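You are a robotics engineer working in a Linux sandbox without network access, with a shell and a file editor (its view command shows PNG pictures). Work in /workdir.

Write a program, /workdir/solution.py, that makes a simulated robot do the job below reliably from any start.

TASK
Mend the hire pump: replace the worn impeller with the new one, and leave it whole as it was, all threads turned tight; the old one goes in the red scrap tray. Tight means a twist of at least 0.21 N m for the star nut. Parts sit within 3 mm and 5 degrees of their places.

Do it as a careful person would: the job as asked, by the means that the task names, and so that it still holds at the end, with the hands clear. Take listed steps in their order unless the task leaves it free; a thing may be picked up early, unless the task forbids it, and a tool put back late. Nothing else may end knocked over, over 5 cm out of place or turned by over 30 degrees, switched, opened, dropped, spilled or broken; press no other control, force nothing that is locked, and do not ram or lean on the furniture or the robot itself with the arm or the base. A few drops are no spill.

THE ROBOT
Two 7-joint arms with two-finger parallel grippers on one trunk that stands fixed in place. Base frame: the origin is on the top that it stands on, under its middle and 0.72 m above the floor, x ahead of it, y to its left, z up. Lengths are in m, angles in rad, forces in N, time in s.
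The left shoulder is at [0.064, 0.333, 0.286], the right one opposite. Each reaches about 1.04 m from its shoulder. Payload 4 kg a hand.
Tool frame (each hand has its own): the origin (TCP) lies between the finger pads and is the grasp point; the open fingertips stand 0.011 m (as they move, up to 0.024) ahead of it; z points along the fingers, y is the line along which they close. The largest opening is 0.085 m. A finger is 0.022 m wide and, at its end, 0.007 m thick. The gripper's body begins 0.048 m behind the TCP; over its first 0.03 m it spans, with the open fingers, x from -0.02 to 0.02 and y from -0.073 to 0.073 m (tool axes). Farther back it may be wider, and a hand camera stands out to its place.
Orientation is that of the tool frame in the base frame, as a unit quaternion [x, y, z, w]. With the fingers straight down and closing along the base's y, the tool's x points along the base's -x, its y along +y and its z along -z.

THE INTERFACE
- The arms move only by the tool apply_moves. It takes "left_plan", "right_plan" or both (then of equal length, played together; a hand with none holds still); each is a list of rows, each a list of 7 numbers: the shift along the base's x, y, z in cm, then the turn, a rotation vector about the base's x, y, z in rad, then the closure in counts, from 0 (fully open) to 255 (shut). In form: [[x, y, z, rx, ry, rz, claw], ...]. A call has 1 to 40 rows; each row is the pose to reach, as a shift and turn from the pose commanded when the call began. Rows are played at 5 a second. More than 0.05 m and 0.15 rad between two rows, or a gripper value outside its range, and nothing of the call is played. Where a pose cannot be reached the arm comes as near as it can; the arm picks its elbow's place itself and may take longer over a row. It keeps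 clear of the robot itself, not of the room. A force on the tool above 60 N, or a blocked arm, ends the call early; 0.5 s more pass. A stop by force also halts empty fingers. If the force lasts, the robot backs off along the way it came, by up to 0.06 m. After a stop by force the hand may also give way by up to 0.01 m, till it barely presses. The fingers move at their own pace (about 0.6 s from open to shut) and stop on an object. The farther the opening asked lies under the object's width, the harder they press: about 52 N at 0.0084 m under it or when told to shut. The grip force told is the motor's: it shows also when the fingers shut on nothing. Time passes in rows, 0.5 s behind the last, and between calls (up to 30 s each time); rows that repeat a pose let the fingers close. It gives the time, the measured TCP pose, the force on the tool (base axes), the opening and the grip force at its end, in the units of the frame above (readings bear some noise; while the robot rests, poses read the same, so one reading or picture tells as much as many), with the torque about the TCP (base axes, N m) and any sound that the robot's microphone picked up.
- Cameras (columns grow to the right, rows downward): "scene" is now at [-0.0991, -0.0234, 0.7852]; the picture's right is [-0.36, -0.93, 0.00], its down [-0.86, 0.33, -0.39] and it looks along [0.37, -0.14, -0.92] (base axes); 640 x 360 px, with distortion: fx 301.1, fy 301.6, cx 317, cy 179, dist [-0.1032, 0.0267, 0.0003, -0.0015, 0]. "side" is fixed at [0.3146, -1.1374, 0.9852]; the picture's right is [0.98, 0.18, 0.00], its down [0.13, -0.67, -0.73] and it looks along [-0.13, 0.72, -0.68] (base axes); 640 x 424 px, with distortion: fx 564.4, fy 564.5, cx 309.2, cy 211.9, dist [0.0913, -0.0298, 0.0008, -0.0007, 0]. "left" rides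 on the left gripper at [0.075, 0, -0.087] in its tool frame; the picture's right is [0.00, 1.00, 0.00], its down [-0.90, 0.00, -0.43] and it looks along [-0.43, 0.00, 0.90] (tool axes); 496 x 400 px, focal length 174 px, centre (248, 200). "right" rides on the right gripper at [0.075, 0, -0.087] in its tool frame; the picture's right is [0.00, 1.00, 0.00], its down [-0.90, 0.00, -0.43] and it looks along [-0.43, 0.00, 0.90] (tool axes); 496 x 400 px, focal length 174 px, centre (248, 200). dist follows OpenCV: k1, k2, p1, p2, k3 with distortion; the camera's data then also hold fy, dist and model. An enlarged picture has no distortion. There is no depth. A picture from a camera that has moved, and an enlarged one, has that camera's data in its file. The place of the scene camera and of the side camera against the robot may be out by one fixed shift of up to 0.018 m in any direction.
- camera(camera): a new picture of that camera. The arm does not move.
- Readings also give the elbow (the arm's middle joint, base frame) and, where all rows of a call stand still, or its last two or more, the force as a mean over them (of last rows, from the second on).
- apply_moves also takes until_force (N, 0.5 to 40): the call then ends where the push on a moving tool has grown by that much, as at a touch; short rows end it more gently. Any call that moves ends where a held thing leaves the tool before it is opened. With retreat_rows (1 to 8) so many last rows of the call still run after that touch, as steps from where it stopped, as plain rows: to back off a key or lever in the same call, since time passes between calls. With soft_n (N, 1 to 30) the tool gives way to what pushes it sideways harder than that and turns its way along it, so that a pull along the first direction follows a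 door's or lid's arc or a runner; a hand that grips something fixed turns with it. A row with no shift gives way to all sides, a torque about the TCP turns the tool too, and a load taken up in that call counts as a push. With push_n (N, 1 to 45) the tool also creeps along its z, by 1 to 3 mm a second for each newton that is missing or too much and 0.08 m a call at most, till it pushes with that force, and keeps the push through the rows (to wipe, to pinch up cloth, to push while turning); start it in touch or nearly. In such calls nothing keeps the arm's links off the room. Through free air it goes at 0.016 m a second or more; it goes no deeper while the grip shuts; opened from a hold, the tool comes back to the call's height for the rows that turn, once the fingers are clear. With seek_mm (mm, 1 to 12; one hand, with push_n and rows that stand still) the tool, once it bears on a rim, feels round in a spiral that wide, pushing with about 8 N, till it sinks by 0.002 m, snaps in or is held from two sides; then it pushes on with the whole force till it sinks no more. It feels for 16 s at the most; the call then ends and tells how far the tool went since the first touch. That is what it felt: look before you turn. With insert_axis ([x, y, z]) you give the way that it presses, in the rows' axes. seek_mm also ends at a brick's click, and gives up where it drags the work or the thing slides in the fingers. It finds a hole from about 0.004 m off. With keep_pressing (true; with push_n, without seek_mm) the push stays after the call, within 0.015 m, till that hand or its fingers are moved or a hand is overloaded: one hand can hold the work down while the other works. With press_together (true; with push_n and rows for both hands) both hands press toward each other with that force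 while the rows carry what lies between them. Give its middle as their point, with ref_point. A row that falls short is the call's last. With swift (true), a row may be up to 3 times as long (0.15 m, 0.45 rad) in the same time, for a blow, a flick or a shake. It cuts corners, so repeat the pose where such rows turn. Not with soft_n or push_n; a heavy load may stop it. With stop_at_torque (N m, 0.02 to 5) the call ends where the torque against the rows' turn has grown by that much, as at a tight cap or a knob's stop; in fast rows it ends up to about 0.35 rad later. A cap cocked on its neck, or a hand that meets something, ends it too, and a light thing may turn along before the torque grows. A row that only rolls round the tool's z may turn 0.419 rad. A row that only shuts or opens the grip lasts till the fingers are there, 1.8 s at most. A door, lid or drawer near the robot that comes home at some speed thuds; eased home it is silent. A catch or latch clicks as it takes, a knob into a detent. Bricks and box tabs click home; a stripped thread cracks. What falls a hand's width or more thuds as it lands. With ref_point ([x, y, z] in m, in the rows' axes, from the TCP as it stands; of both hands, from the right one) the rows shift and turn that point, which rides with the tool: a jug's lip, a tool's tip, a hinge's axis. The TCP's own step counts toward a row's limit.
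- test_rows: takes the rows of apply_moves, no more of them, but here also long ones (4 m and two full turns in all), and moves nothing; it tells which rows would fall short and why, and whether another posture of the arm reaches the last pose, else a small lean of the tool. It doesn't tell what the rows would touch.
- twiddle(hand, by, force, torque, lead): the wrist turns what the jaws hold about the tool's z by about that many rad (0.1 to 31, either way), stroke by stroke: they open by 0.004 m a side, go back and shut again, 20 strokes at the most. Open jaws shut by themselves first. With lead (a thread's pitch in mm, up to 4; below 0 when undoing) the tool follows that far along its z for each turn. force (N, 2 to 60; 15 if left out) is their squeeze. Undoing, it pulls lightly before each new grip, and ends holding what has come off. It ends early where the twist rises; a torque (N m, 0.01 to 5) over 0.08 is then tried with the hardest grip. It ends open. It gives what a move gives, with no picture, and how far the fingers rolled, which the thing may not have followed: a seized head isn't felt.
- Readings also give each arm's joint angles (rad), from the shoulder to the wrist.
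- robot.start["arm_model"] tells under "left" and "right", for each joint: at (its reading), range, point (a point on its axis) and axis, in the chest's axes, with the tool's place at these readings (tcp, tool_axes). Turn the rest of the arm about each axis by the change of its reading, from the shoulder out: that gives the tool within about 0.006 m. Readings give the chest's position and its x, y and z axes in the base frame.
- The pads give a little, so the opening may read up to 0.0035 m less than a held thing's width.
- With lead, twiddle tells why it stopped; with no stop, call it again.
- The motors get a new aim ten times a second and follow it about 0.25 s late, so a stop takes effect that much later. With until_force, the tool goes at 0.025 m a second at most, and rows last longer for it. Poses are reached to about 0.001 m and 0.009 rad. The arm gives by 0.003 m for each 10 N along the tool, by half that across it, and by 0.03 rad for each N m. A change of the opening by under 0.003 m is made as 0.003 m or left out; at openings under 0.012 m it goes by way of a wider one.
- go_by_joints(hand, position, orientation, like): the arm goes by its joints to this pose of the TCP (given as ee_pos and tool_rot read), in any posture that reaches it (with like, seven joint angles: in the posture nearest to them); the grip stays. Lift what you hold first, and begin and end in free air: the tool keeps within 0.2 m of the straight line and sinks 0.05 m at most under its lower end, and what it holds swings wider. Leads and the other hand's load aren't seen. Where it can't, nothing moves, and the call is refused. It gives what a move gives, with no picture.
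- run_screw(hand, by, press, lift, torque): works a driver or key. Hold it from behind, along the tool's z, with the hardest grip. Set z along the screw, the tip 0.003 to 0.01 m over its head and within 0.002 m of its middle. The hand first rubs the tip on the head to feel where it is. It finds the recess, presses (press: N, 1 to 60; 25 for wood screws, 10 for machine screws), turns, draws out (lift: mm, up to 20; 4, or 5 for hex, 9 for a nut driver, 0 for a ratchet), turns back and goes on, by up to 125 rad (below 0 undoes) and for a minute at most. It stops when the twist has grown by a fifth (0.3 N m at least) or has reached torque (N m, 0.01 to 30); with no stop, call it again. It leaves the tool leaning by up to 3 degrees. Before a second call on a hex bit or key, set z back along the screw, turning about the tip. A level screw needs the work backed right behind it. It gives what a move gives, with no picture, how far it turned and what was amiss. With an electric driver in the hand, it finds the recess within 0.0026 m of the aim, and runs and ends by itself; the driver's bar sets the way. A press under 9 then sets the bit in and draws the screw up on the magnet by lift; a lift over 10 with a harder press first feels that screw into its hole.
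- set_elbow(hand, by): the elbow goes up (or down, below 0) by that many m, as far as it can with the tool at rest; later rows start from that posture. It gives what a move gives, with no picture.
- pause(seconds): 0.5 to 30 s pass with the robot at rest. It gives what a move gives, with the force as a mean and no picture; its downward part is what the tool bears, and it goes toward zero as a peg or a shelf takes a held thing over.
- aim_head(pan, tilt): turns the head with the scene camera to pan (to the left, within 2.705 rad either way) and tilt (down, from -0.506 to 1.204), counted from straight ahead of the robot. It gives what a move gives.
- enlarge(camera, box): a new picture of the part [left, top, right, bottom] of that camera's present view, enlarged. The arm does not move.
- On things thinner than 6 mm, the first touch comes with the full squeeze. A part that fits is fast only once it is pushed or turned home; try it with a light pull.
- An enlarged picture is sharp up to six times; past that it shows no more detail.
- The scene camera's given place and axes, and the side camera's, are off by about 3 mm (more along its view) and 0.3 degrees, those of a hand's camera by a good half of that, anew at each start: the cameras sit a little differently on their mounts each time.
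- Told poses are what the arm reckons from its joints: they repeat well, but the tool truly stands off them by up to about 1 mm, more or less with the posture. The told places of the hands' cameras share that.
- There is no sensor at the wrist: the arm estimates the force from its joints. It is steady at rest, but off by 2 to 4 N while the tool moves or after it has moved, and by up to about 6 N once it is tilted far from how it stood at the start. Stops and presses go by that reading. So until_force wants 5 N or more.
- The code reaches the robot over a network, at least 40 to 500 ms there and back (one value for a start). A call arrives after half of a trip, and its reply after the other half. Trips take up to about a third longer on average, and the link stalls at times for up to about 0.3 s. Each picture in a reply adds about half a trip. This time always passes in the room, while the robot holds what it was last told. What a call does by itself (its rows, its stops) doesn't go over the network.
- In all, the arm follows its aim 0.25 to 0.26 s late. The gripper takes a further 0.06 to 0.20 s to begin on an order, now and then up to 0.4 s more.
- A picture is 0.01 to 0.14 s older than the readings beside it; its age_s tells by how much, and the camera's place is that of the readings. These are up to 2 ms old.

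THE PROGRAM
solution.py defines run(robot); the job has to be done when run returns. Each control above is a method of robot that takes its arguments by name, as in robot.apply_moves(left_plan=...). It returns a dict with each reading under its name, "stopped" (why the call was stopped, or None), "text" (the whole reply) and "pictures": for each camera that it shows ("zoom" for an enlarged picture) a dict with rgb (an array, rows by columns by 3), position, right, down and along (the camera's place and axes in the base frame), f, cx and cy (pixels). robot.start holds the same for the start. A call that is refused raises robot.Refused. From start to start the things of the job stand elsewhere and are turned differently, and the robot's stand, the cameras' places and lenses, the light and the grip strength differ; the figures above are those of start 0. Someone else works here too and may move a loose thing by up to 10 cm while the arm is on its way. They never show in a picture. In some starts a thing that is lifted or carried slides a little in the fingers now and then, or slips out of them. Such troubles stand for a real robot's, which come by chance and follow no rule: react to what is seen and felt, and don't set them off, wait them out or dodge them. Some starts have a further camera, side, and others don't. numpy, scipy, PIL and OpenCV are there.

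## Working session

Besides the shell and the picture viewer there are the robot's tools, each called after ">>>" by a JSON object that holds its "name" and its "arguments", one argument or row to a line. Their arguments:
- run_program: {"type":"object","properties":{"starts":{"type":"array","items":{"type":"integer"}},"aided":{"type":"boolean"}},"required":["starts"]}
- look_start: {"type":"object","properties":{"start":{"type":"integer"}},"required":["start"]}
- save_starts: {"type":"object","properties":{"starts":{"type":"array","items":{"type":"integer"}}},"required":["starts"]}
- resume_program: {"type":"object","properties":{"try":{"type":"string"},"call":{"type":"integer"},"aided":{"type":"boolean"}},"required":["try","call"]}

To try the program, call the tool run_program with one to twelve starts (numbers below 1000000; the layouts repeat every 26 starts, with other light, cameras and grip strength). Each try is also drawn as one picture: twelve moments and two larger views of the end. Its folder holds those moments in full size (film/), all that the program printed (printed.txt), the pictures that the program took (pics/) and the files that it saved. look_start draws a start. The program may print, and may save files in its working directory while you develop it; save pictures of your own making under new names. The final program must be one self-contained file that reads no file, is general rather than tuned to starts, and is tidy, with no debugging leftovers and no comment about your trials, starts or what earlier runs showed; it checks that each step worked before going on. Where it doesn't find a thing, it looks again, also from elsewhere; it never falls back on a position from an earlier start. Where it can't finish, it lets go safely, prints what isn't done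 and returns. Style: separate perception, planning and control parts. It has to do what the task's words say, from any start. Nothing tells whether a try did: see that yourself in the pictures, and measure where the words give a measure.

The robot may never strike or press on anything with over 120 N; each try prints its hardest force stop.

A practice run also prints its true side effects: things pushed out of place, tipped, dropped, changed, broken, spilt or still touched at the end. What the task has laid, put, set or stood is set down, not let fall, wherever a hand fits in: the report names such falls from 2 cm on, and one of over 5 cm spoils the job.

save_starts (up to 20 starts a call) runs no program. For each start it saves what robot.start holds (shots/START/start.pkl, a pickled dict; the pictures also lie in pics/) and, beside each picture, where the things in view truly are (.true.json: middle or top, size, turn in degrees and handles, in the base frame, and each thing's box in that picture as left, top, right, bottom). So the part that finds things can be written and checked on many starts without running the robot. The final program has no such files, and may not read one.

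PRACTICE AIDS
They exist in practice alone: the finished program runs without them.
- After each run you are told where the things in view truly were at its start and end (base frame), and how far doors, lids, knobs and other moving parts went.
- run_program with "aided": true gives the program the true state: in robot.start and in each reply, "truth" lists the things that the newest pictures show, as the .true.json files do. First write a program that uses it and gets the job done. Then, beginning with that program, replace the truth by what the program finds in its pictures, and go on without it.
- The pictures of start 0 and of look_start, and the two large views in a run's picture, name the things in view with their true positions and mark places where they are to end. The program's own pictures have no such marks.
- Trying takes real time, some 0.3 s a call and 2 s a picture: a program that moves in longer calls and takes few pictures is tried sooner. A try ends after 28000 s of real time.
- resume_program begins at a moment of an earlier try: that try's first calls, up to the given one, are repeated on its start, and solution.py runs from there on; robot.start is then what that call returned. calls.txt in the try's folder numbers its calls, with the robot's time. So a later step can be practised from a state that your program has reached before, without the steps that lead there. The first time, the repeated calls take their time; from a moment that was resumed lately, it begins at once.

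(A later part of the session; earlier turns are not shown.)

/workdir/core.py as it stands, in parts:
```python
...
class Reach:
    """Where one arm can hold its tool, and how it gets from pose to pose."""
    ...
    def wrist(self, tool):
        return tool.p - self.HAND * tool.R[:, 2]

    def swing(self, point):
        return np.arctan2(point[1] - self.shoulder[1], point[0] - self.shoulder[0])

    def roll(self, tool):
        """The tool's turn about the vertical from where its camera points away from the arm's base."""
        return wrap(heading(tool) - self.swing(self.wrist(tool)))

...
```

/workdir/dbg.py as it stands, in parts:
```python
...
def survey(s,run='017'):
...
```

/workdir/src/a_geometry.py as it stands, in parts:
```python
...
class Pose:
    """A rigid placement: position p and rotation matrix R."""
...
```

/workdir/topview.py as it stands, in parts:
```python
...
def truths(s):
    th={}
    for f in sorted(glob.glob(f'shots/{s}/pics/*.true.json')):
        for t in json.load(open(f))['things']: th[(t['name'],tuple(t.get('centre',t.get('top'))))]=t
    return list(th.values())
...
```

```bash
cd /workdir && cat src/c_planning.py src/d_control.py src/x_survey.py build.py dbg.py; cat t7.py
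```

```text
# ================================================================== planning

class Reach:
    """Where one arm can hold its tool, and how it gets from pose to pose."""
    UPPER_ARM, FOREARM, HAND = 0.4208, 0.3143, 0.3095
    NEAREST, FARTHEST = 0.262, 0.712
    ROLL_LIMIT, SWING_LIMIT = 2.7, 2.7

    def __init__(self, shoulder):
        self.shoulder = np.array(shoulder, float)

    def wrist(self, tool):
        return tool.p - self.HAND * tool.R[:, 2]

    def swing(self, point):
        return np.arctan2(point[1] - self.shoulder[1], point[0] - self.shoulder[0])

    def roll(self, tool):
        """The tool's turn about the vertical from where its camera points away from the arm's base."""
        return wrap(heading(tool) - self.swing(self.wrist(tool)))

    def route(self, start, goal, stride):
        """Poses from start to goal: straight, but bent round the base, and never winding the wrist past its end."""
        spin = (self.swing(self.wrist(goal)) - self.swing(self.wrist(start))) + (self.roll(goal) - self.roll(start))
        tip = turn_vector(turn(-spin * UP) @ goal.R @ start.R.T)
        share = np.linspace(0, 1, 101)
        turns = turn(share[:, None] * spin * UP) @ turn(share[:, None] * tip) @ start.R
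        places = start.p + share[:, None] * (goal.p - start.p)
        outward = (places - self.HAND * turns[:, :, 2] - self.shoulder)[:, :2]
        radial = np.linalg.norm(outward, axis=1)
        least = np.minimum(radial[0] + share * (radial[-1] - radial[0]), 0.27)
        places[:, :2] += unit(outward) * np.maximum(least - radial, 0)[:, None]
        cost = np.maximum(np.linalg.norm(np.diff(places, axis=0), axis=1) / stride,
                          np.hypot(spin, np.linalg.norm(tip)) / 100 / 0.135)
        cost = np.concatenate([[0], np.cumsum(cost + 1e-9)])
        marks = np.interp(np.linspace(0, cost[-1], int(np.ceil(cost[-1])) + 1)[1:], cost, share)
        return [Pose([np.interp(mark, share, column) for column in places.T],
                     turn(mark * spin * UP) @ turn(mark * tip) @ start.R) for mark in marks]


def heading(tool):
    """The compass direction of the tool's x axis, on which its camera sits."""
    return Pose(R=tool.R @ FINGERS_DOWN).yaw + np.pi


def tool_pose(place, direction, lean=0.0):
    """Fingers down at a place, the camera toward a direction, the wrist leaning toward the camera."""
    return Pose(place, turn((direction + np.pi) * UP) @ FINGERS_DOWN @ turn((0, -lean, 0)))


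# =================================================================== control

FULL_OPENING = 0.0853


class Rig:
    """The robot, with its latest readings."""

    def __init__(self, robot):
        self.robot, self.readings = robot, robot.start

    def call(self, control, **arguments):
        reply = getattr(self.robot, control)(**arguments)
        if "left_ee_pos" in reply:
            self.readings = reply
        return reply


class Arm:
    """One arm with its gripper and camera. It keeps track of the pose last commanded, its aim."""

    def __init__(self, rig, name):
        self.rig, self.name = rig, name
        start = rig.readings
        base = start["arm_model"][name]["point"][0]
        self.reach = Reach(np.add(start["chest position"], (base[0], base[1], 0)))
        self.aim, self.aim_is_sure = self.tool, True
        self.asked_opening = FULL_OPENING
        self.mount = self.tool.inverse() @ camera_pose(start["pictures"][name])
        self.lens = View(start["pictures"][name])
        self.correction = np.zeros(6)

    def reading(self, what):
        return self.rig.readings[f"{self.name}_{what}"]

    @property
    def tool(self):
        return Pose(self.reading("ee_pos"), Rotation.from_quat(self.reading("tool_rot")).as_matrix())

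    @property
    def opening(self):
        return self.reading("width")

    def rows(self, poses, opening):
        claw = int(round(255 * (1 - np.clip(opening / FULL_OPENING, 0, 1))))
        rows, last = [], np.zeros(3)
        for pose in poses:
            vector = turn_vector(pose.R @ self.aim.R.T)
            last = min(vector, vector - 2 * np.pi * unit(vector), key=lambda way: np.linalg.norm(way - last))
            rows.append([*map(float, 100 * (pose.p - self.aim.p)), *map(float, last), claw])
        return {f"{self.name}_plan": rows}

    def play(self, poses, opening=None, **options):
        """Runs the tool through poses. Returns why it was stopped, or None."""
        if opening is not None:
            self.asked_opening = opening
        for first in range(0, len(poses), 40):
            batch = poses[first:first + 40]
            stopped = self.rig.call("apply_moves", **self.rows(batch, self.asked_opening), **options)["stopped"]
            self.aim = batch[-1]
            if stopped or "push_n" in options or "soft_n" in options:
                self.aim, self.aim_is_sure = self.tool, False
                return stopped
        return None

    def move(self, goal, stride=0.045, opening=None):
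        """Goes to a pose in free air, and brings the aim into line with where the tool is."""
        stopped = self.play(self.reach.route(self.aim, goal, stride), opening)
        miss = np.concatenate([self.tool.p - self.aim.p, turn_vector(self.tool.R @ self.aim.R.T)])
        sure = self.aim_is_sure and np.linalg.norm(miss[:3]) < 0.003 and np.linalg.norm(miss[3:]) < 0.02
        self.aim, self.aim_is_sure = self.aim.nudged(miss * (0.3 if sure else 1.0)), True
        return stopped

    def look(self, point=None, radius=None):
        """A picture of the hand's camera, enlarged round a sphere if one is given."""
        if point is None:
            picture = self.rig.call("camera", camera=self.name)["pictures"][self.name]
        else:
            self.lens.camera = self.tool @ self.mount
            size = np.array(self.lens.rgb.shape[1::-1])
            pixels = self.lens.project(point + radius * np.vstack([np.eye(3), -np.eye(3)]))
            half = size / 2 * np.clip((np.ptp(pixels, axis=0) / size).max(), 1 / 5, 1)
            middle = np.clip((pixels.min(0) + pixels.max(0)) / 2, half, size - half)
            box = [int(round(edge)) for edge in (*(middle - half), *(middle + half))]
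            picture = self.rig.call("enlarge", camera=self.name, box=box)["pictures"]["zoom"]
        return View(picture, camera_pose(picture) @ self.mount.inverse(), self.opening, self.correction)
import pickle, time
def run(robot):
    np.set_printoptions(precision=2,suppress=True,linewidth=200)
    t0=time.time(); rec=[]
    rig=Rig(robot); rec.append(('start',robot.start))
    call=rig.call
    def logged(c,**k):
        r=call(c,**k)
        if r.get('pictures'): rec.append((c,dict(r,readings={k:v for k,v in rig.readings.items() if k!='pictures'})))
        if r.get('stopped'): print(c,r['stopped'])
        return r
    rig.call=logged
    arms={n:Arm(rig,n) for n in('left','right')}
    pump=find_pump(View(robot.start['pictures']['scene']))
    for n,s in(('right',-1),('left',1)):
        a=arms[n]
        a.move(Pose([*a.aim.p[:2],max(a.aim.p[2],0.40)],a.aim.R))
        a.move(tool_pose([0.3,0.6*s,0.42],a.reach.swing([0.3,0.6*s])))
    pan=np.arctan2(pump.p[1],pump.p[0]+0.1)
    for dp in(-1.3,1.3,0):
        r=rig.call('aim_head',pan=float(pan+dp),tilt=1.2)
        if not r.get('pictures'): rig.call('camera',camera='scene')
    a=arms['left']; sw=a.reach.swing(pump.p)
    def to(g):
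        a.move(g); e=np.concatenate([a.tool.p-g.p,turn_vector(a.tool.R@g.R.T)])*1000; print('e',e,np.array(a.reading('joint angles')))
    u=pump.R[:,0]; v=pump.R[:,1]
    for off,roll in((0.2*u,1.5),(-0.2*u,-1.5)):
        p=pump.p+off+0.40*UP
        if 0.25<np.linalg.norm((p-a.reach.shoulder)[:2])<0.56 :
            to(tool_pose(p,a.reach.swing(p)+roll)); a.look()
    to(tool_pose(pump.p+0.36*UP,sw-1.5)); a.look()
    for roll,z in((-2.1,0.27),(-0.7,0.25),(0.7,0.27),(2.1,0.25)):
        d=sw+roll
        g=tool_pose(pump.p+z*UP-0.03*np.array([np.cos(d),np.sin(d),0]),d)
        print(rig.call('test_rows',**a.rows(a.reach.route(a.aim,g,0.045),0.085))['text'][:200])
        to(g); a.look(); a.look(pump.p+0.15*UP,0.11)
    for k in range(3): to(g)
    to(Pose(g.p+0.13*UP,g.R)); a.look()
    pickle.dump(rec,open('survey.pkl','wb'))
    print('clock',rig.readings['clock'],'real',time.time()-t0)
import glob,sys
src=''.join(open(f).read() for f in sorted(glob.glob('/workdir/src/[a-e]_*.py')))
open('/workdir/core.py','w').write(src)
if len(sys.argv)>1:
    tail=''.join('\n\n'+open(f).read() for f in sys.argv[1:] if f!='final')
    open('/workdir/solution.py','w').write(src+tail)
print(len(src.splitlines()),'lines')
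import json,cv2,numpy as np,pickle
import core
from core import *
np.set_printoptions(precision=4,suppress=True,linewidth=200)
MOUNT=Pose([0.0753,0,-0.0867],np.column_stack([[0,1,0],[-0.9028,0,-0.43],[-0.43,0,0.9028]]))
def loadpic(path):
    p=json.load(open(path+'.json')); p={k:(np.array(v) if isinstance(v,list) else v) for k,v in p.items()}
    p['rgb']=cv2.imread(path+'.png')[:,:,::-1].copy(); return p
def handview(path,w=0.085):
    p=loadpic(path); return View(p,camera_pose(p)@MOUNT.inverse(),w)
def overlay(view,items,k=2,crop=None,text=''):
    im=cv2.resize(view.rgb,None,fx=k,fy=k,interpolation=cv2.INTER_CUBIC)
    for shape,pose,*col in items:
        keep=shape.visible_from(pose.inverse().apply(view.camera.p))&view.shows(pose.apply(shape.points))
        for u in view.project(pose.apply(shape.points[keep])):
            cv2.circle(im,tuple(int(x) for x in np.rint(((u+0.5)*k-0.5)*16)),14,col[0] if col else (0,255,0),-1,cv2.LINE_AA,4)
    if crop is not None:
        c=((view.project(items[0][1].p+items[0][0].height/2*UP)+0.5)*k).astype(int); h=crop//2
        im=cv2.copyMakeBorder(im,h,h,h,h,cv2.BORDER_CONSTANT); c=np.clip(c,0,np.array(im.shape[1::-1])-crop); im=im[c[1]:c[1]+crop,c[0]:c[0]+crop].copy()
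    cv2.putText(im,text,(4,16),0,0.5,(255,0,255),1); return im
def sheet(ims,n,out='/workdir/pics/m.png'):
    h=max(i.shape[0] for i in ims); w=max(i.shape[1] for i in ims); M=np.zeros(((len(ims)+n-1)//n*h,n*w,3),np.uint8)
    for k,i in enumerate(ims): M[k//n*h:k//n*h+i.shape[0],k%n*w:k%n*w+i.shape[1]]=i
    cv2.imwrite(out,M[:,:,::-1])
def ps(p): return '(%.1f %.1f %.1f | yaw %.1f tilt %.1f)'%(*(p.p*1000),np.degrees(p.yaw),np.degrees(p.tilt))
def survey(s,run='017'):
    rec=pickle.load(open(f'/workdir/runs/{run}_start{s}/survey.pkl','rb')); st=rec[0][1]
    tool=lambda r,h:Pose(r[h+'_ee_pos'],Rotation.from_quat(r[h+'_tool_rot']).as_matrix())
    mounts={h:tool(st,h).inverse()@camera_pose(st['pictures'][h]) for h in('left','right')}
    out=[]; T={}
    for c,x in rec:
        rd=x.get('readings',x)
        for t in x.get('truth',[]): T[t['name']]=t
        for k,p in x['pictures'].items():
            h='left' if k=='zoom' else k
            v=View(p,camera_pose(p)@mounts[h].inverse(),rd[h+'_width']) if h in mounts else View(p)
            v.kind=k; v.first=c=='start'; v.readings=rd; out.append(v)
    return st,out,T
SURVEYS=[0,1,2,3,4,5,6,7,8,9,10,12]
from dbg import *
from topview import truths
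import time
ims=[]
for s in SURVEYS:
    st,V,T=survey(s); Z=[v for v in V if v.kind=='zoom']
    for t in truths(s): T.setdefault(t['name'],t)
    rough=find_pump(V[0]); pump,nuts,c=calibrate(Z,rough)
    H=[v for v in V if v.kind=='left']; S=[v for v in V if v.kind=='scene']
    for v in H: v.correct(c)
    t0=time.time()
    seen,sup=fit(PUMP_LID,[S[-1]],rough,(.008,.008,0)); sh=pump.p-seen.p
    for v in S: v.correct(np.array([*(sh@v.told.R),0,0,0]))
    use=[S[0],S[-1]]+H+[v for v in V if v.kind=='right']
    tray=find_tray([S[-1]]+H[1:],pump.p,0.5); t1=time.time()
    imp=[locate(NEW_IMPELLER,v,pump.p,0.6) for v in [S[-1]]+H[1:]]; t2=time.time()
    ti=np.array(T['new impeller']['centre']); tt=T['scrap']
    print(s,'shift',np.round(sh*1000,1),round(sup,2),'tray',tray and (np.round((tray.p-tt['top'])[:2]*1000),round(np.degrees(wrap(tray.yaw-np.radians(tt['yaw']),np.pi)))),'imp',[[tuple(np.round((p.p-ti)[:2]*1000,1).tolist()) for p in L] for L in imp])
    known=pump_blocks(pump)+[Block(tray,TRAY_HALF,0,TRAY_RIM)]+NEW_IMPELLER.blocks(Pose([*ti[:2],0]))+[Block(Pose((.06,y,0)),(0,0),.05,.34) for y in(-.33,.33)]+[Block(Pose((.02,0,0)),(.025,0),.05,.12)]
    b=Bench(use,known,pump); t3=time.time()
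    hgt=(b.taken*np.arange(1,b.taken.shape[2]+1)).max(-1)
    im=np.zeros(hgt.shape+(3,),np.uint8); im[b.bare]=(200,170,130); im[hgt>0]=cv2.applyColorMap((hgt*8).astype(np.uint8),cv2.COLORMAP_JET)[:,:,::-1][hgt>0]
    im[np.min([k.gap(b.points) for k in known],0)<0]=(90,90,90)
    im=cv2.resize(im[::-1,::-1],None,fx=2.6,fy=2.6,interpolation=cv2.INTER_NEAREST); px=lambda q:(int((.905-q[1])*260),int((.905-q[0])*260))
    if 'leaflet' in T:
        t=T['leaflet']; P=Pose.level(*t['centre'],np.radians(t['yaw']))
        cv2.polylines(im,[np.array([px(P.apply([i*.21,j*.0965,0])) for i,j in((1,1),(1,-1),(-1,-1),(-1,1))])],True,(255,255,255),1)
    cv2.putText(im,'%d  %.1f %.1f %.1f'%(s,t1-t0,t2-t1,t3-t2),(5,20),0,.6,(255,255,255),1); ims.append(im)
sheet(ims,4)
```

View /workdir/start0/pics/000_side.png

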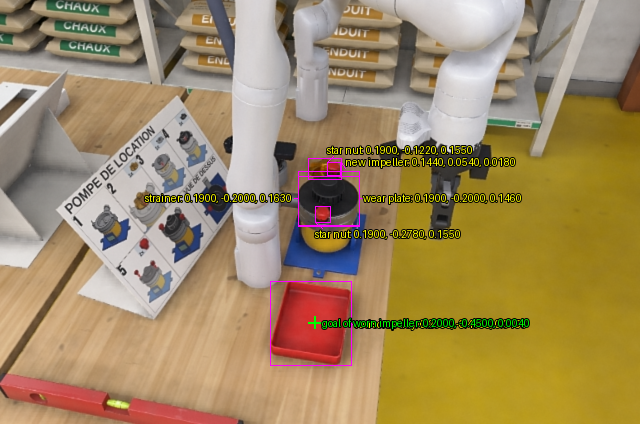

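```bash
cd /workdir && cat topview.py mont.py; ls runs; ls runs/017_start0 runs/017_start0/pics; python3 - <<'E'
from topview import truths
for t in truths(0): print(t)
import pickle
st=pickle.load(open('shots/0/start.pkl','rb'))
print(st.keys()); print(st['arm_model']['left']); print(st['text'][:1500])
E
nproc
```

```text
import pickle,json,glob,numpy as np,cv2,sys
def project(pic,P):
    d=P-pic['position']; x=d@pic['right']; y=d@pic['down']; z=d@pic['along']
    z=np.where(z>1e-3,z,np.nan); x=x/z; y=y/z
    if 'dist' in pic:
        k1,k2,p1,p2,k3=pic['dist']; r2=x*x+y*y; s=1+k1*r2+k2*r2*r2+k3*r2**3
        x,y=x*s+2*p1*x*y+p2*(r2+2*x*x), y*s+p1*(r2+2*y*y)+2*p2*x*y
    return np.stack([pic['f']*x+pic['cx'],pic.get('fy',pic['f'])*y+pic['cy']],-1)
def truths(s):
    th={}
    for f in sorted(glob.glob(f'shots/{s}/pics/*.true.json')):
        for t in json.load(open(f))['things']: th[(t['name'],tuple(t.get('centre',t.get('top'))))]=t
    return list(th.values())
if __name__=='__main__':
  ims=[]
  for s in map(int,sys.argv[1:]):
    d=pickle.load(open(f'shots/{s}/start.pkl','rb')); T=truths(s)
    p=[t for t in T if t['name']=='strainer'][0]; c=np.array(p['centre'][:2]); a=np.radians(p['yaw']); u=np.array([np.cos(a),np.sin(a)]); v=np.array([-u[1],u[0]])
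    res=0.002; U,V=np.meshgrid(np.arange(-0.65,0.65,res),np.arange(0.6,-0.2,-res))
    XY=c+U[...,None]*u+V[...,None]*v; P=np.dstack([XY,U*0])
    m=project(d['pictures']['scene'],P).astype(np.float32)
    im=cv2.remap(d['pictures']['scene']['rgb'],m[...,0],m[...,1],cv2.INTER_LINEAR)
    px=lambda q:(int(((np.array(q[:2])-c)@u+0.65)/res),int((0.6-(np.array(q[:2])-c)@v)/res))
    for b,col in (((0.06,0.33),(0,160,0)),((0.06,-0.33),(0,0,255))):
        for r in (0.05,0.25,0.70): cv2.circle(im,px(b),int(r/res),col,1)
    cv2.circle(im,px((0,0)),30,(0,0,0),1)
    for t in T:
        if t['name'] in('leaflet','scrap'):
            a=np.radians(t['yaw']); e=np.array([np.cos(a),np.sin(a)]); f=np.array([-e[1],e[0]]); q=np.array(t.get('centre',t.get('top'))[:2])
            cv2.polylines(im,[np.array([px(q+e*i*t['size'][0]/2+f*j*t['size'][1]/2) for i,j in((1,1),(1,-1),(-1,-1),(-1,1))])],True,(255,0,255),1)
    for g in np.arange(-0.6,0.65,0.1):
        for h in np.arange(-0.1,0.6,0.1): cv2.circle(im,px(c+g*u+h*v),1,(0,0,0),-1)
    cv2.circle(im,px(c),34,(255,255,255),1)
    cv2.putText(im,str(s),(5,25),0,0.9,(255,0,0),2); ims.append(im)
  cv2.imwrite('pics/m.png',np.vstack([np.hstack(ims[i:i+3]) for i in range(0,len(ims),3)])[:,:,::-1])
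import sys,cv2,numpy as np
out=sys.argv[1]; n=int(sys.argv[2]); fs=sys.argv[3:]
ims=[cv2.imread(f) for f in fs]
h=max(i.shape[0] for i in ims); w=max(i.shape[1] for i in ims)
rows=(len(ims)+n-1)//n
M=np.zeros((rows*h,n*w,3),np.uint8)
for k,(i,f) in enumerate(zip(ims,fs)):
    M[(k//n)*h:(k//n)*h+i.shape[0],(k%n)*w:(k%n)*w+i.shape[1]]=i
    cv2.putText(M,f.split('/')[-1][:-4],((k%n)*w+3,(k//n)*h+14),0,0.45,(0,255,0),1)
cv2.imwrite(out,M)
002_start1
004_start10
005_start3
006_start3
007_start3
008_start3
009_start9
010_start9
011_start9
012_start9
013_start9
014_start9
015_start3
016_start3
017_start0
017_start1
017_start10
017_start12
017_start2
017_start3
017_start4
017_start5
017_start6
017_start7
017_start8
017_start9
runs/017_start0:
calls.txt
film
film.png
pics
printed.txt
solution.py
survey.pkl

runs/017_start0/pics:
000_left.json
000_left.png
000_right.json
000_right.png
000_scene.json
000_scene.png
000_side.json
000_side.png
008_scene.json
008_scene.png
010_scene.json
010_scene.png
012_scene.json
012_scene.png
014_left.json
014_left.png
017_left.json
017_left.png
020_left.json
020_left.png
021_zoom.json
021_zoom.png
025_left.json
025_left.png
026_zoom.json
026_zoom.png
029_left.json
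029_left.png
030_zoom.json
030_zoom.png
034_left.json
034_left.png
035_zoom.json
035_zoom.png
040_left.json
040_left.png
{'name': 'wear plate', 'centre': [0.19, -0.2, 0.146], 'size': [0.184, 0.136, 0.023], 'yaw': 90.0, 'tilt': 0, 'foot_top_z': [0.134, 0.157], 'box': [298, 176, 359, 226]}
{'name': 'strainer', 'centre': [0.19, -0.2, 0.163], 'size': [0.184, 0.136, 0.048], 'yaw': 90.0, 'tilt': 0, 'foot_top_z': [0.139, 0.187], 'box': [298, 171, 359, 225]}
{'name': 'new impeller', 'centre': [0.144, 0.054, 0.018], 'size': [0.09, 0.09, 0.036], 'yaw': 106.0, 'tilt': 0, 'foot_top_z': [0.0, 0.036], 'box': [308, 158, 341, 179]}
{'name': 'star nut', 'centre': [0.19, -0.278, 0.155], 'size': [0.03, 0.03, 0.024], 'yaw': 90.0, 'tilt': 0, 'foot_top_z': [0.143, 0.167], 'box': [315, 206, 330, 222]}
{'name': 'star nut', 'centre': [0.19, -0.122, 0.155], 'size': [0.03, 0.03, 0.024], 'yaw': 90.0, 'tilt': 0, 'foot_top_z': [0.143, 0.167], 'box': [327, 162, 340, 175]}
{'name': 'scrap', 'top': [0.2, -0.45, 0.004], 'size': [0.164, 0.134], 'yaw': 90.0}
{'name': 'red scrap tray', 'centre': [0.2, -0.45, 0.015], 'size': [0.17, 0.14, 0.03], 'yaw': 90.0, 'tilt': 0, 'foot_top_z': [0.0, 0.03], 'box': [270, 281, 351, 365]}
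dict_keys(['stopped', 'text', 'clock', 'left_ee_pos', 'left_tool_rot', 'left_force', 'left_moment', 'left_width', 'left_gripper_force', 'left_joint angles', 'left_elbow', 'right_ee_pos', 'right_tool_rot', 'right_force', 'right_moment', 'right_width', 'right_gripper_force', 'right_joint angles', 'right_elbow', 'chest position', 'chest axes', 'head pan, tilt', 'pictures', 'arm_model'])
{'at': [0.86254, 0.63146, 0.22532, 0.7395, -0.13439, 1.78181, 2.43369], 'range': [[-3.05433, 3.05433], [-2.19911, 2.19911], [-3.05433, 3.05433], [0.03491, 2.53073], [-3.05433, 3.05433], [-2.04204, 2.04204], [-3.05433, 3.05433]], 'point': [[0.06, 0.33, -0.1283], [0.0641, 0.3335, 0.0], [0.1497, 0.2433, 0.1699], [0.2265, 0.1441, 0.3388], [0.3774, 0.0066, 0.3815], [0.456, -0.0609, 0.4036], [0.4559, -0.0608, 0.2361]], 'axis': [[0.0, 0.0, -1.0], [0.7595, 0.6505, 0.0], [0.384, -0.4483, 0.8072], [0.6229, 0.7711, 0.1319], [0.743, -0.636, 0.2086], [0.6501, 0.7598, 0.0009], [-0.0001, 0.0012, -1.0]], 'slides': [False, False, False, False, False, False, False], 'tcp': [0.4559, -0.0606, 0.0941], 'tool_axes': [[-1.0, -0.0002, 0.0001], [-0.0002, 1.0, 0.0012], [-0.0001, 0.0012, -1.0]]}
clock: 0.0
left_ee_pos: [0.4558, -0.0607, 0.3797]
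left_tool_rot: [0.0, 1.0, 0.001, 0.0]
left_force: [0.0, 0.1, -0.1]
left_moment: [-0.01, 0.0, 0.0]
left_width: 0.0853
left_gripper_force: 0.1
left_joint angles: [0.862, 0.632, 0.225, 0.74, -0.134, 1.782, 2.433]
left_elbow: [0.2268, 0.144, 0.625]
right_ee_pos: [0.3968, -0.4851, 0.391]
right_tool_rot: [0.0, 1.0, 0.001, 0.0]
right_force: [0.0, 0.0, 0.1]
right_moment: [0.0, 0.0, 0.0]
right_width: 0.0853
right_gripper_force: 0.1
right_joint angles: [0.122, 0.143, 0.668, 1.461, -0.089, 1.569, -2.599]
right_elbow: [0.1241, -0.329, 0.7019]
chest position: [0.0, 0.0, 0.2858]
chest axes: [[1.0, 0.0, 0.0], [0.0, 1.0, 0.0], [0.0, 0.0, 1.0]]
head pan, tilt: [-0.367, 1.169]
2
```

```bash
cd /workdir && python3 topview.py 0 12 6 3 7 9 && python3 - <<'E'
from topview import truths
import numpy as np
for s in range(26):
    T={t['name']:t for t in truths(s)}
    p=T['strainer']; 
    f=lambda n:(np.round(T[n].get('centre',T[n].get('top'))[:2],3).tolist(),T[n]['yaw']) if n in T else None
    print(s,f('strainer'),f('scrap'),f('new impeller'),f('leaflet'))
E
```

```text
0 ([0.19, -0.2], 90.0) ([0.2, -0.45], 90.0) ([0.144, 0.054], 106.0) None
1 ([0.19, -0.2], 90.0) ([0.2, -0.45], 90.0) ([0.155, 0.025], -147.0) None
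2 ([0.19, -0.2], 90.0) ([0.2, -0.45], 90.0) ([0.148, 0.067], -72.0) None
3 ([0.382, 0.028], 135.0) ([0.566, -0.141], 135.0) ([0.204, 0.199], 94.0) ([0.261, -0.219], 139.0)
4 ([0.19, -0.2], 90.0) ([0.2, -0.45], 90.0) ([0.235, 0.097], -10.0) None
5 ([0.19, -0.2], 90.0) ([0.2, -0.45], 90.0) ([0.179, 0.1], 112.0) None
6 ([0.19, -0.1], 90.0) ([0.2, -0.35], 90.0) ([0.105, 0.181], 21.0) None
7 ([0.417, -0.007], 135.0) ([0.601, -0.177], 135.0) ([0.305, 0.192], -113.0) ([0.288, -0.259], 137.0)
8 ([0.417, -0.007], 135.0) ([0.601, -0.177], 135.0) ([0.286, 0.159], 90.0) ([0.242, -0.185], 147.0)
9 ([0.11, -0.1], -90.0) ([0.1, 0.15], -90.0) ([0.257, -0.352], -111.0) ([0.462, -0.217], -85.0)
10 ([0.11, -0.1], -90.0) ([0.1, 0.15], -90.0) ([0.215, -0.294], 119.0) ([0.503, -0.016], -81.0)
11 ([0.417, -0.007], 135.0) ([0.601, -0.177], 135.0) ([0.23, 0.19], -107.0) ([0.324, -0.271], 151.0)
12 ([0.19, 0.0], 90.0) ([0.2, -0.25], 90.0) ([0.012, 0.201], -110.0) None
13 ([0.417, -0.007], 135.0) ([0.601, -0.177], 135.0) ([0.296, 0.158], 73.0) ([0.228, -0.185], 140.0)
14 ([0.417, -0.007], 135.0) ([0.601, -0.177], 135.0) ([0.275, 0.14], 180.0) ([0.27, -0.183], 146.0)
15 ([0.11, -0.1], -90.0) ([0.1, 0.15], -90.0) ([0.213, -0.282], 57.0) ([0.457, -0.2], -102.0)
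16 ([0.417, -0.007], 135.0) ([0.601, -0.177], 135.0) ([0.265, 0.159], -118.0) ([0.24, -0.211], 147.0)
17 ([0.346, -0.007], 135.0) ([0.53, -0.177], 135.0) ([0.233, 0.158], 93.0) ([0.27, -0.248], 147.0)
18 ([0.11, -0.1], -90.0) ([0.1, 0.15], -90.0) ([0.191, -0.266], -62.0) ([0.483, -0.066], -96.0)
19 ([0.417, -0.007], 135.0) ([0.601, -0.177], 135.0) ([0.294, 0.196], -132.0) ([0.309, -0.304], 131.0)
20 ([0.417, -0.007], 135.0) ([0.601, -0.177], 135.0) ([0.168, 0.086], 141.0) ([0.291, -0.247], 127.0)
21 ([0.417, -0.007], 135.0) ([0.601, -0.177], 135.0) ([0.22, 0.143], 107.0) ([0.291, -0.236], 147.0)
22 ([0.417, -0.007], 135.0) ([0.601, -0.177], 135.0) ([0.186, 0.148], -56.0) ([0.236, -0.17], 138.0)
23 ([0.11, -0.1], -90.0) ([0.1, 0.15], -90.0) ([0.192, -0.322], 107.0) ([0.503, -0.119], -89.0)
24 ([0.417, -0.007], 135.0) ([0.601, -0.177], 135.0) ([0.269, 0.257], 150.0) ([0.326, -0.268], 144.0)
25 ([0.417, -0.078], 135.0) ([0.601, -0.247], 135.0) ([0.209, 0.222], 20.0) ([0.211, -0.193], 145.0)
```

View /workdir/pics/m.png

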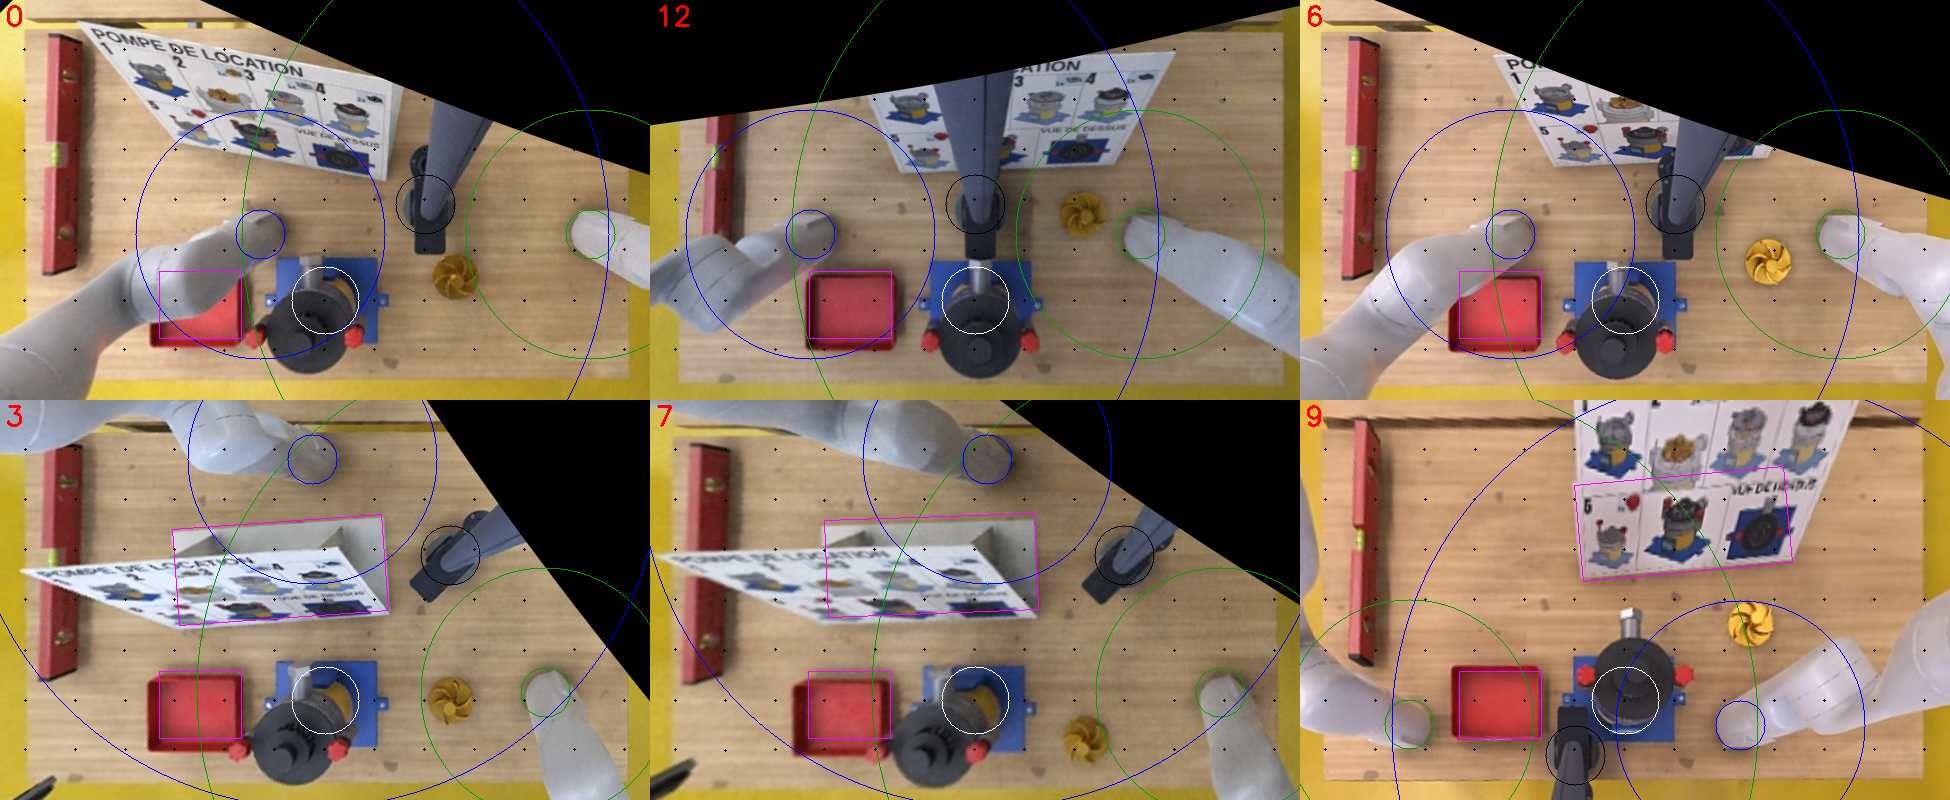

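```bash
cd /workdir && cat runs/017_start0/printed.txt | head -30; python3 - <<'E'
from dbg import *
import pickle
for s in range(0,26,2):
    st=pickle.load(open(f'shots/{s}/start.pkl','rb'))
    out=[]
    for h in('left','right'):
        b=st['arm_model'][h]['point'][0]; r=Reach((b[0],b[1],0.286))
        T=Pose(st[h+'_ee_pos'],Rotation.from_quat(st[h+'_tool_rot']).as_matrix()); q=np.array(st[h+'_joint angles'])
        out.append('%s roll %.2f swing %.2f q %s'%(h,r.roll(T),r.swing(r.wrist(T)),np.round(q,2)))
    print(s,*out)
for s in (0,3,9,12):
    st,V,T=survey(s); rd=V[-1].readings
    print(s,np.round(rd['right_joint angles'],2),rd['right_ee_pos'],rd['right_elbow'],np.round(rd['left_joint angles'],2))
E
```

```text
e [ 1.34  0.11  1.5  -2.59  3.64  0.58] [ 0.98  0.1  -0.23  1.45  0.02  1.59 -1.52]
e [0.5  0.3  0.   5.62 2.9  0.37] [ 1.06  0.65 -0.66  0.87  0.38  1.72  1.28]
every row is in reach
e [-0.35  0.35  0.2   0.58  3.96  4.22] [ 0.94  0.74 -0.77  1.07  0.49  1.5   1.83]
every row is in reach
e [-0.62 -0.88  0.4   1.05 -1.7  -3.62] [ 1.03  0.59 -0.46  1.29  0.26  1.32  0.54]
every row is in reach
e [-0.37 -0.19 -0.3   0.    0.    2.41] [ 1.28  0.54 -0.15  1.26  0.08  1.35 -0.8 ]
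every row is in reach
e [ 0.25 -0.13 -0.6   1.85  0.75 -0.45] [ 1.46  0.64  0.17  1.14 -0.1   1.37 -2.07]
e [ 0.35  0.07 -0.4   1.85  0.75 -0.45] [ 1.46  0.64  0.17  1.14 -0.1   1.37 -2.07]
e [-0.05 -0.23  0.2   0.    0.   -0.45] [ 1.46  0.64  0.17  1.14 -0.1   1.37 -2.07]
e [-0.05 -0.23  0.1   1.85  0.75 -3.06] [ 1.46  0.64  0.17  1.14 -0.1   1.37 -2.07]
e [-0.85  0.27  0.6   0.    0.   -2.31] [ 1.44  0.64  0.18  0.73 -0.11  1.78 -2.09]
clock 44.8 real 38.697166204452515
0 left roll -2.36 swing -0.78 q [ 0.86  0.63  0.22  0.74 -0.13  1.78  2.43] right roll -2.71 swing -0.43 q [ 0.12  0.14  0.67  1.46 -0.09  1.57 -2.6 ]
2 left roll -2.38 swing -0.76 q [ 0.78  0.65  0.07  0.53 -0.04  1.95  2.4 ] right roll -2.72 swing -0.42 q [-1.62 -0.14 -1.    1.6  -0.12  1.62 -2.52]
4 left roll -2.30 swing -0.84 q [ 0.72  0.43 -0.24  0.84  0.1   1.88  2.24] right roll -2.62 swing -0.52 q [ 0.01  0.28  0.75  1.32 -0.19  1.61 -2.42]
6 left roll -2.24 swing -0.90 q [ 1.02  0.5   0.29  0.77 -0.14  1.89  2.33] right roll -2.81 swing -0.33 q [ 0.83  0.17  1.45  1.35 -0.18  1.77 -2.57]
8 left roll -2.51 swing -0.63 q [ 0.54  0.14 -0.1   1.38  0.01  1.63  2.5 ] right roll 2.81 swing 0.33 q [-0.59  0.36 -1.3   1.49  0.34  1.56  2.44]
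10 left roll -2.27 swing -0.87 q [ 0.83  0.47 -0.09  0.79  0.04  1.89  2.25] right roll -2.75 swing -0.39 q [-0.66 -0.05 -0.24  1.4  -0.01  1.79 -2.72]
12 left roll -2.59 swing -0.55 q [0.56 0.06 0.01 1.31 0.   1.78 2.59] right roll 2.83 swing 0.31 q [-0.68  0.38 -1.42  1.47  0.38  1.61  2.42]
14 left roll -2.66 swing -0.48 q [ 0.09  0.34 -0.56  1.39  0.18  1.46  2.49] right roll 2.82 swing 0.32 q [-0.62  0.36 -1.33  1.5   0.35  1.55  2.44]
16 left roll -2.61 swing -0.53 q [ 0.48  0.03 -0.04  1.37  0.    1.74  2.61] right roll 2.65 swing 0.49 q [ 0.54 -0.03  0.05  1.52  0.    1.65  2.65]
18 left roll -2.36 swing -0.78 q [ 0.78  0.64  0.    0.74 -0.    1.77  2.36] right roll -2.69 swing -0.45 q [-0.02  0.05  0.47  1.48 -0.02  1.62 -2.66]
20 left roll -2.55 swing -0.59 q [ 0.22  0.11 -0.42  1.48  0.05  1.56  2.5 ] right roll 2.61 swing 0.53 q [ 0.51  0.03 -0.02  1.37  0.    1.74  2.61]
22 left roll -2.50 swing -0.64 q [ 0.38  0.16 -0.32  1.42  0.05  1.57  2.45] right roll 2.62 swing 0.52 q [ 0.46  0.01 -0.06  1.47  0.    1.66  2.62]
24 left roll -2.64 swing -0.50 q [0.63 0.   0.13 1.33 0.   1.81 2.64] right roll 2.62 swing 0.52 q [ 0.46  0.01 -0.05  1.52  0.    1.62  2.62]
0 [-0.33  0.12  0.6   1.39 -0.07  1.66  0.08] [0.3002, -0.5997, 0.4202] [0.1072, -0.353, 0.7029] [ 1.44  0.64  0.18  0.73 -0.11  1.78 -2.09]
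3 [-0.87  0.12 -0.02  1.38 -0.    1.65  0.  ] [0.2997, -0.6004, 0.4197] [0.0867, -0.3701, 0.704] [ 1.01  0.34  0.32  1.23 -0.1   1.59 -2.06]
9 [-1.03  0.12 -0.21  1.36  0.02  1.66 -0.02] [0.2998, -0.6008, 0.4203] [0.0821, -0.3758, 0.7041] [ 1.75  0.32  0.35  1.25 -0.1   1.58 -2.06]
12 [-1.43  0.16 -0.72  1.36  0.11  1.66 -0.11] [0.3002, -0.5997, 0.4206] [0.062, -0.395, 0.7021] [ 1.05  0.12 -0.23  1.49  0.03  1.52 -2.21]
```

```bash
cd /workdir && grep -rhoE "(stopped|Stopped)[^.]{0,160}" runs/0*/printed.txt | sed -E 's/[-0-9.]+/#/g' | sort | uniq -c | sort -rn | head -20; echo; grep -rhE "heard|sank|left the|fall short|out of reach" runs/0*/printed.txt | cut -c1-260 | sed -E 's/[0-9]+/#/g' | sort | uniq -c | sort -rn | head -20; cat devlib.py | head -80
```

```text
     37 stopped in row # (left hand): the force on the tool changed by as much as was asked; the c  r#
      3 stopped in row # (left hand): the force on the tool changed by as much as was asked; the commanded pose now lies on the row's line, as far along as the tool got ["stop
      3 stopped in row # (left hand): it sank and bears again, or is held from two sides; the comm ['the left tool went since the first touch: [#
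      2 stopped': None, 'text': 'every row is in reach', 'every row is in reach': '', 'truth': [{'name': 'wear plate', 'centre': [#
      1 stopped': None, 'text': 'left hand would fall short: row # (row #: joint #, # at its end (# is at the shoulder); short by #
      1 stopped': None, 'text': "left hand would fall short: row # (row #: the arm would meet the robot's body; short by #
      1 stopped', 'text', 'taken', 'truth', 'pictures']) taken #
      1 stopped', 'text', 'clock', 'left_ee_pos', 'left_tool_rot', 'left_force', 'left_moment', 'left_width', 'left_gripper_force', 'left_joint angles', 'left_elbow', 'right_e
      1 stopped in row # (left hand): the torque grew by the amount asked; the commanded pose is n  r#
      1 stopped in row # (left hand): the force on the tool changed by as much as was asked; the   r#

      1 {'stopped': None, 'text': 'left hand would fall short: row # (row #: joint #, # at its end (# is at the shoulder); short by #.# m and #.# rad; another posture of the arm reaches the last pose)', 'left hand would fall short': 'row # (row #: joint #, # at it
      1 {'stopped': None, 'text': "left hand would fall short: row # (row #: the arm would meet the robot's body; short by #.# m and #.# rad; no clear posture reaches the last pose from here)", 'left hand would fall short': "row # (row #: the arm would meet the robo
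      1 ## seek t#.# [#.# -#.# #.#] yaw#.# e [#.# -#.# -#.#] [-# # -#] F [#.# -#.# -#.#] M [-#.# #.# #.#] w#.# # q [#.# #.# #.# #.# -#.# #.# -#.#] stopped in row # (left hand): it sank and bears again, or is held from two sides; the comm ['the 
      1 ## seek t#.# [#.# -#.# #.#] yaw#.# e [#.# -#.# -#.#] [# # -#] F [#.# -#.# -#.#] M [#.# #.# #.#] w#.# # q [#.# #.# #.# #.# -#.# #.# -#.#] stopped in row # (left hand): it sank and bears again, or is held from two sides; the comm ['the l
      1 ## seek t#.# [#.# #.# #.#] yaw-#.# e [-#.# -#.# -#.#] [-# -# -#] F [-#.# -#.# #.#] M [#.# -#.# -#.#] w#.# # q [#.# #.# #.# #.# -#.# #.# -#.#] stopped in row # (left hand): it sank and bears again, or is held from two sides; the comm ['the l
      1 ## rel t#.# [#.# -#.# #.#] yaw-#.# e [-#.# #.# -#.#] [-# # #] F [#.# -#.# -#.#] M [#.# #.# #.#] w#.# # q [#.# #.# #.# #.# -#.# #.# -#.#]  ['heard: pop'] r#
      1 ## rel t#.# [#.# -#.# #.#] yaw-#.# e [-#.# #.# #.#] [-# # #] F [#.# -#.# -#.#] M [#.# #.# -#.#] w#.# # q [#.# #.# #.# #.# -#.# #.# -#.#]  ['heard: pop'] r#
      1 ## push t#.# [#.# -#.# #.#] yaw-#.# e [#.# #.# #.#] [-# # #] F [-#.# #.# #.#] M [#.# -#.# #.#] w#.# # q [#.# #.# #.# #.# -#.# #.# -#.#]  ['heard: snap'] r#
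      1 ## elbow t#.# [#.# #.# #.#] yaw#.# e [#.# #.# #.#] [-# -# -#] F [-#.# -#.# #.#] M [#.# -#.# -#.#] w#.# # q [#.# #.# #.# #.# -#.# #.# #.#]  ['left hand out of reach, approached as far as the arm can: row #'] r#
import numpy as np, cv2, time, pickle
from scipy.spatial.transform import Rotation as Rot
np.set_printoptions(precision=4,suppress=True,linewidth=160)
def down(psi): return Rot.from_euler('z',psi).as_matrix()@np.diag([-1.,1,-1])
def rz(a): return Rot.from_euler('z',a).as_matrix()
def cw(w): return int(round(255*(1-w/0.0853)))
D=np.radians
def truth(r,*names):
    for t in r.get('truth',[]):
        if not names or t['name'] in names: print('   T',t['name'],t.get('centre',t.get('top')),t['size'],'yaw',t['yaw'],'tilt',t.get('tilt'),t.get('foot_top_z'))
def tget(r,name,near=None):
    L=[t for t in r.get('truth',[]) if t['name']==name]
    if near is not None: L.sort(key=lambda t:np.linalg.norm(np.array(t['centre'][:2])-near[:2]))
    return L[0]
class Dev:
    def __init__(s,robot):
        s.r=robot; s.st=robot.start; s.dt=0
        if 'left_ee_pos' not in s.st: s.st=robot.pause(seconds=0.5)
        s.claw={h:(cw(s.st[h+'_width']) if s.st[h+'_gripper_force']<5 else min(255,cw(s.st[h+'_width']-0.01))) for h in('left','right')}
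        s.cmd={h:s.pose(h) for h in('left','right')}; s.n=0
    def call(s,name,**k):
        t=time.time(); r=getattr(s.r,name)(**k); s.n+=1
        if 'left_ee_pos' in r: s.st=r
        s.dt=time.time()-t
        return r
    def pose(s,h): return np.array(s.st[h+'_ee_pos']),Rot.from_quat(s.st[h+'_tool_rot']).as_matrix()
    def show(s,h,tag=''):
        p,R=s.pose(h); st=s.st; pc,Rc=s.cmd[h]
        extra=[l for l in st['text'].split('\n') if not l.startswith(('left_','right_','chest','head','clock','left joints','right joints'))]
        f=lambda a,n:'['+' '.join('%.*f'%(n,x) for x in a)+']'
        print('#%d'%s.n,tag,'t%.1f'%st['clock'],f(p*1000,1),'yaw%.1f'%np.degrees(np.arctan2(-R[0,1],R[1,1])),'e',f((p-pc)*1000,1),f(Rot.from_matrix(R@Rc.T).as_rotvec()*1000,0),'F',f(st[h+'_force'],1),'M',f(st[h+'_moment'],2),'w%.1f'%(st[h+'_width']*1000),'%.0f'%st[h+'_gripper_force'],'q',f(st[h+'_joint angles'],2),(st['stopped'] or '')[:90],[e for e in extra if e!=st['stopped']] or '','r%.0f'%s.dt)
    def play(s,h,rows,tag='play',**k):
        r=s.call('apply_moves',**{h+'_plan':[[float(x) for x in q[:6]]+[int(q[6])] for q in rows]},**k); s.claw[h]=rows[-1][6]
        p,R=s.cmd[h]; s.cmd[h]=(p+np.array(rows[-1][:3])/100,Rot.from_rotvec(rows[-1][3:6]).as_matrix()@R)
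        if tag: s.show(h,tag)
        if r['stopped'] or 'push_n' in k or 'soft_n' in k: s.cmd[h]=(s.pose(h)[0],s.cmd[h][1] if 'stop_at_torque' not in k else s.pose(h)[1])
        elif np.linalg.norm(r[h+'_force'])<6:
            p,R=s.pose(h); pc,Rc=s.cmd[h]
            s.cmd[h]=(p if np.linalg.norm(p-pc)>0.003 else pc, R if Rot.from_matrix(R@Rc.T).magnitude()>0.015 else Rc)
        return r
    def go(s,h,p1,R1=None,step=0.04,claw=None,tag='go',dwell=0,**k):
        p0,R0=s.cmd[h]
        if R1 is None: R1=R0
        d=np.array(p1)-p0; rv=Rot.from_matrix(R1@R0.T).as_rotvec()
        n=int(max(1,np.ceil(np.linalg.norm(d)/step),np.ceil(np.linalg.norm(rv)/0.14)))
        c=s.claw[h] if claw is None else claw
        rows=[[*d*100*i/n,*rv*i/n,c] for i in range(1,n+1)]
        return s.play(h,rows+[rows[-1]]*dwell,tag,**k)
    def rel(s,h,d,step=0.04,tag='rel',**k):
        return s.go(h,s.cmd[h][0]+np.array(d),None,step,tag=tag,**k)
    def roll(s,h,a,per=0.4,dz=0,tag='roll',**k):
        n=int(np.ceil(abs(a)/per))
        return s.play(h,[[0,0,100*dz*i/n,0,0,a*i/n,s.claw[h]] for i in range(1,n+1)],tag,**k)
    def grip(s,h,w,tag='grip'):
        return s.play(h,[[0,0,0,0,0,0,cw(w)]],tag)
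    def cam(s,cam): return s.call('camera',camera=cam)
    def zoom(s,cam,box):
        return s.call('enlarge',camera=cam,box=[int(b) for b in box])['pictures']['zoom']
BASE={'left':np.array([0.06,0.33]),'right':np.array([0.06,-0.33])}
def neutral(h,p):
    e=np.array(p[:2])-BASE[h]; return np.arctan2(e[1],e[0])+np.pi
def wrap(a): return (a+np.pi)%(2*np.pi)-np.pi
def yawof(R): return np.arctan2(-R[0,1],R[1,1])
def travel(d,h,p,psi,z=None,**k):
    p0,R0=d.cmd[h]; p=np.array(p,float)
    if z is not None and z>p0[2]+1e-3: d.go(h,[p0[0],p0[1],z],tag=None); p0,R0=d.cmd[h]
    top=p.copy(); top[2]=p0[2]
    a=(neutral(h,p)-wrap(neutral(h,p)-psi))-(neutral(h,p0)-wrap(neutral(h,p0)-yawof(R0)))
    a=wrap(neutral(h,p)-neutral(h,p0))+wrap(psi-neutral(h,p))-wrap(yawof(R0)-neutral(h,p0))
    n=int(max(1,np.ceil(np.linalg.norm(top-p0)/0.045),np.ceil(abs(a)/0.145)))
    c=k.pop('claw',d.claw[h])
    d.play(h,[[*((top-p0)*100*i/n),0,0,a*i/n,c] for i in range(1,n+1)],'travel')
    return d.go(h,p,down(psi),**k)
def unscrew(d,h,n,flat):
    psi=neutral(h,n)-D(120); psi+=wrap(6*(flat-psi))/6
    travel(d,h,[n[0],n[1],0.25],psi,z=0.25,claw=cw(0.042))
    d.go(h,[n[0],n[1],0.172],step=0.03)
    A=D(240)
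    print(d.r.test_rows(**{h+'_plan':[[0,0,0,0,0,A*i/6,0] for i in range(1,7)]})['text']); d.n+=1
    for k in range(14):
```

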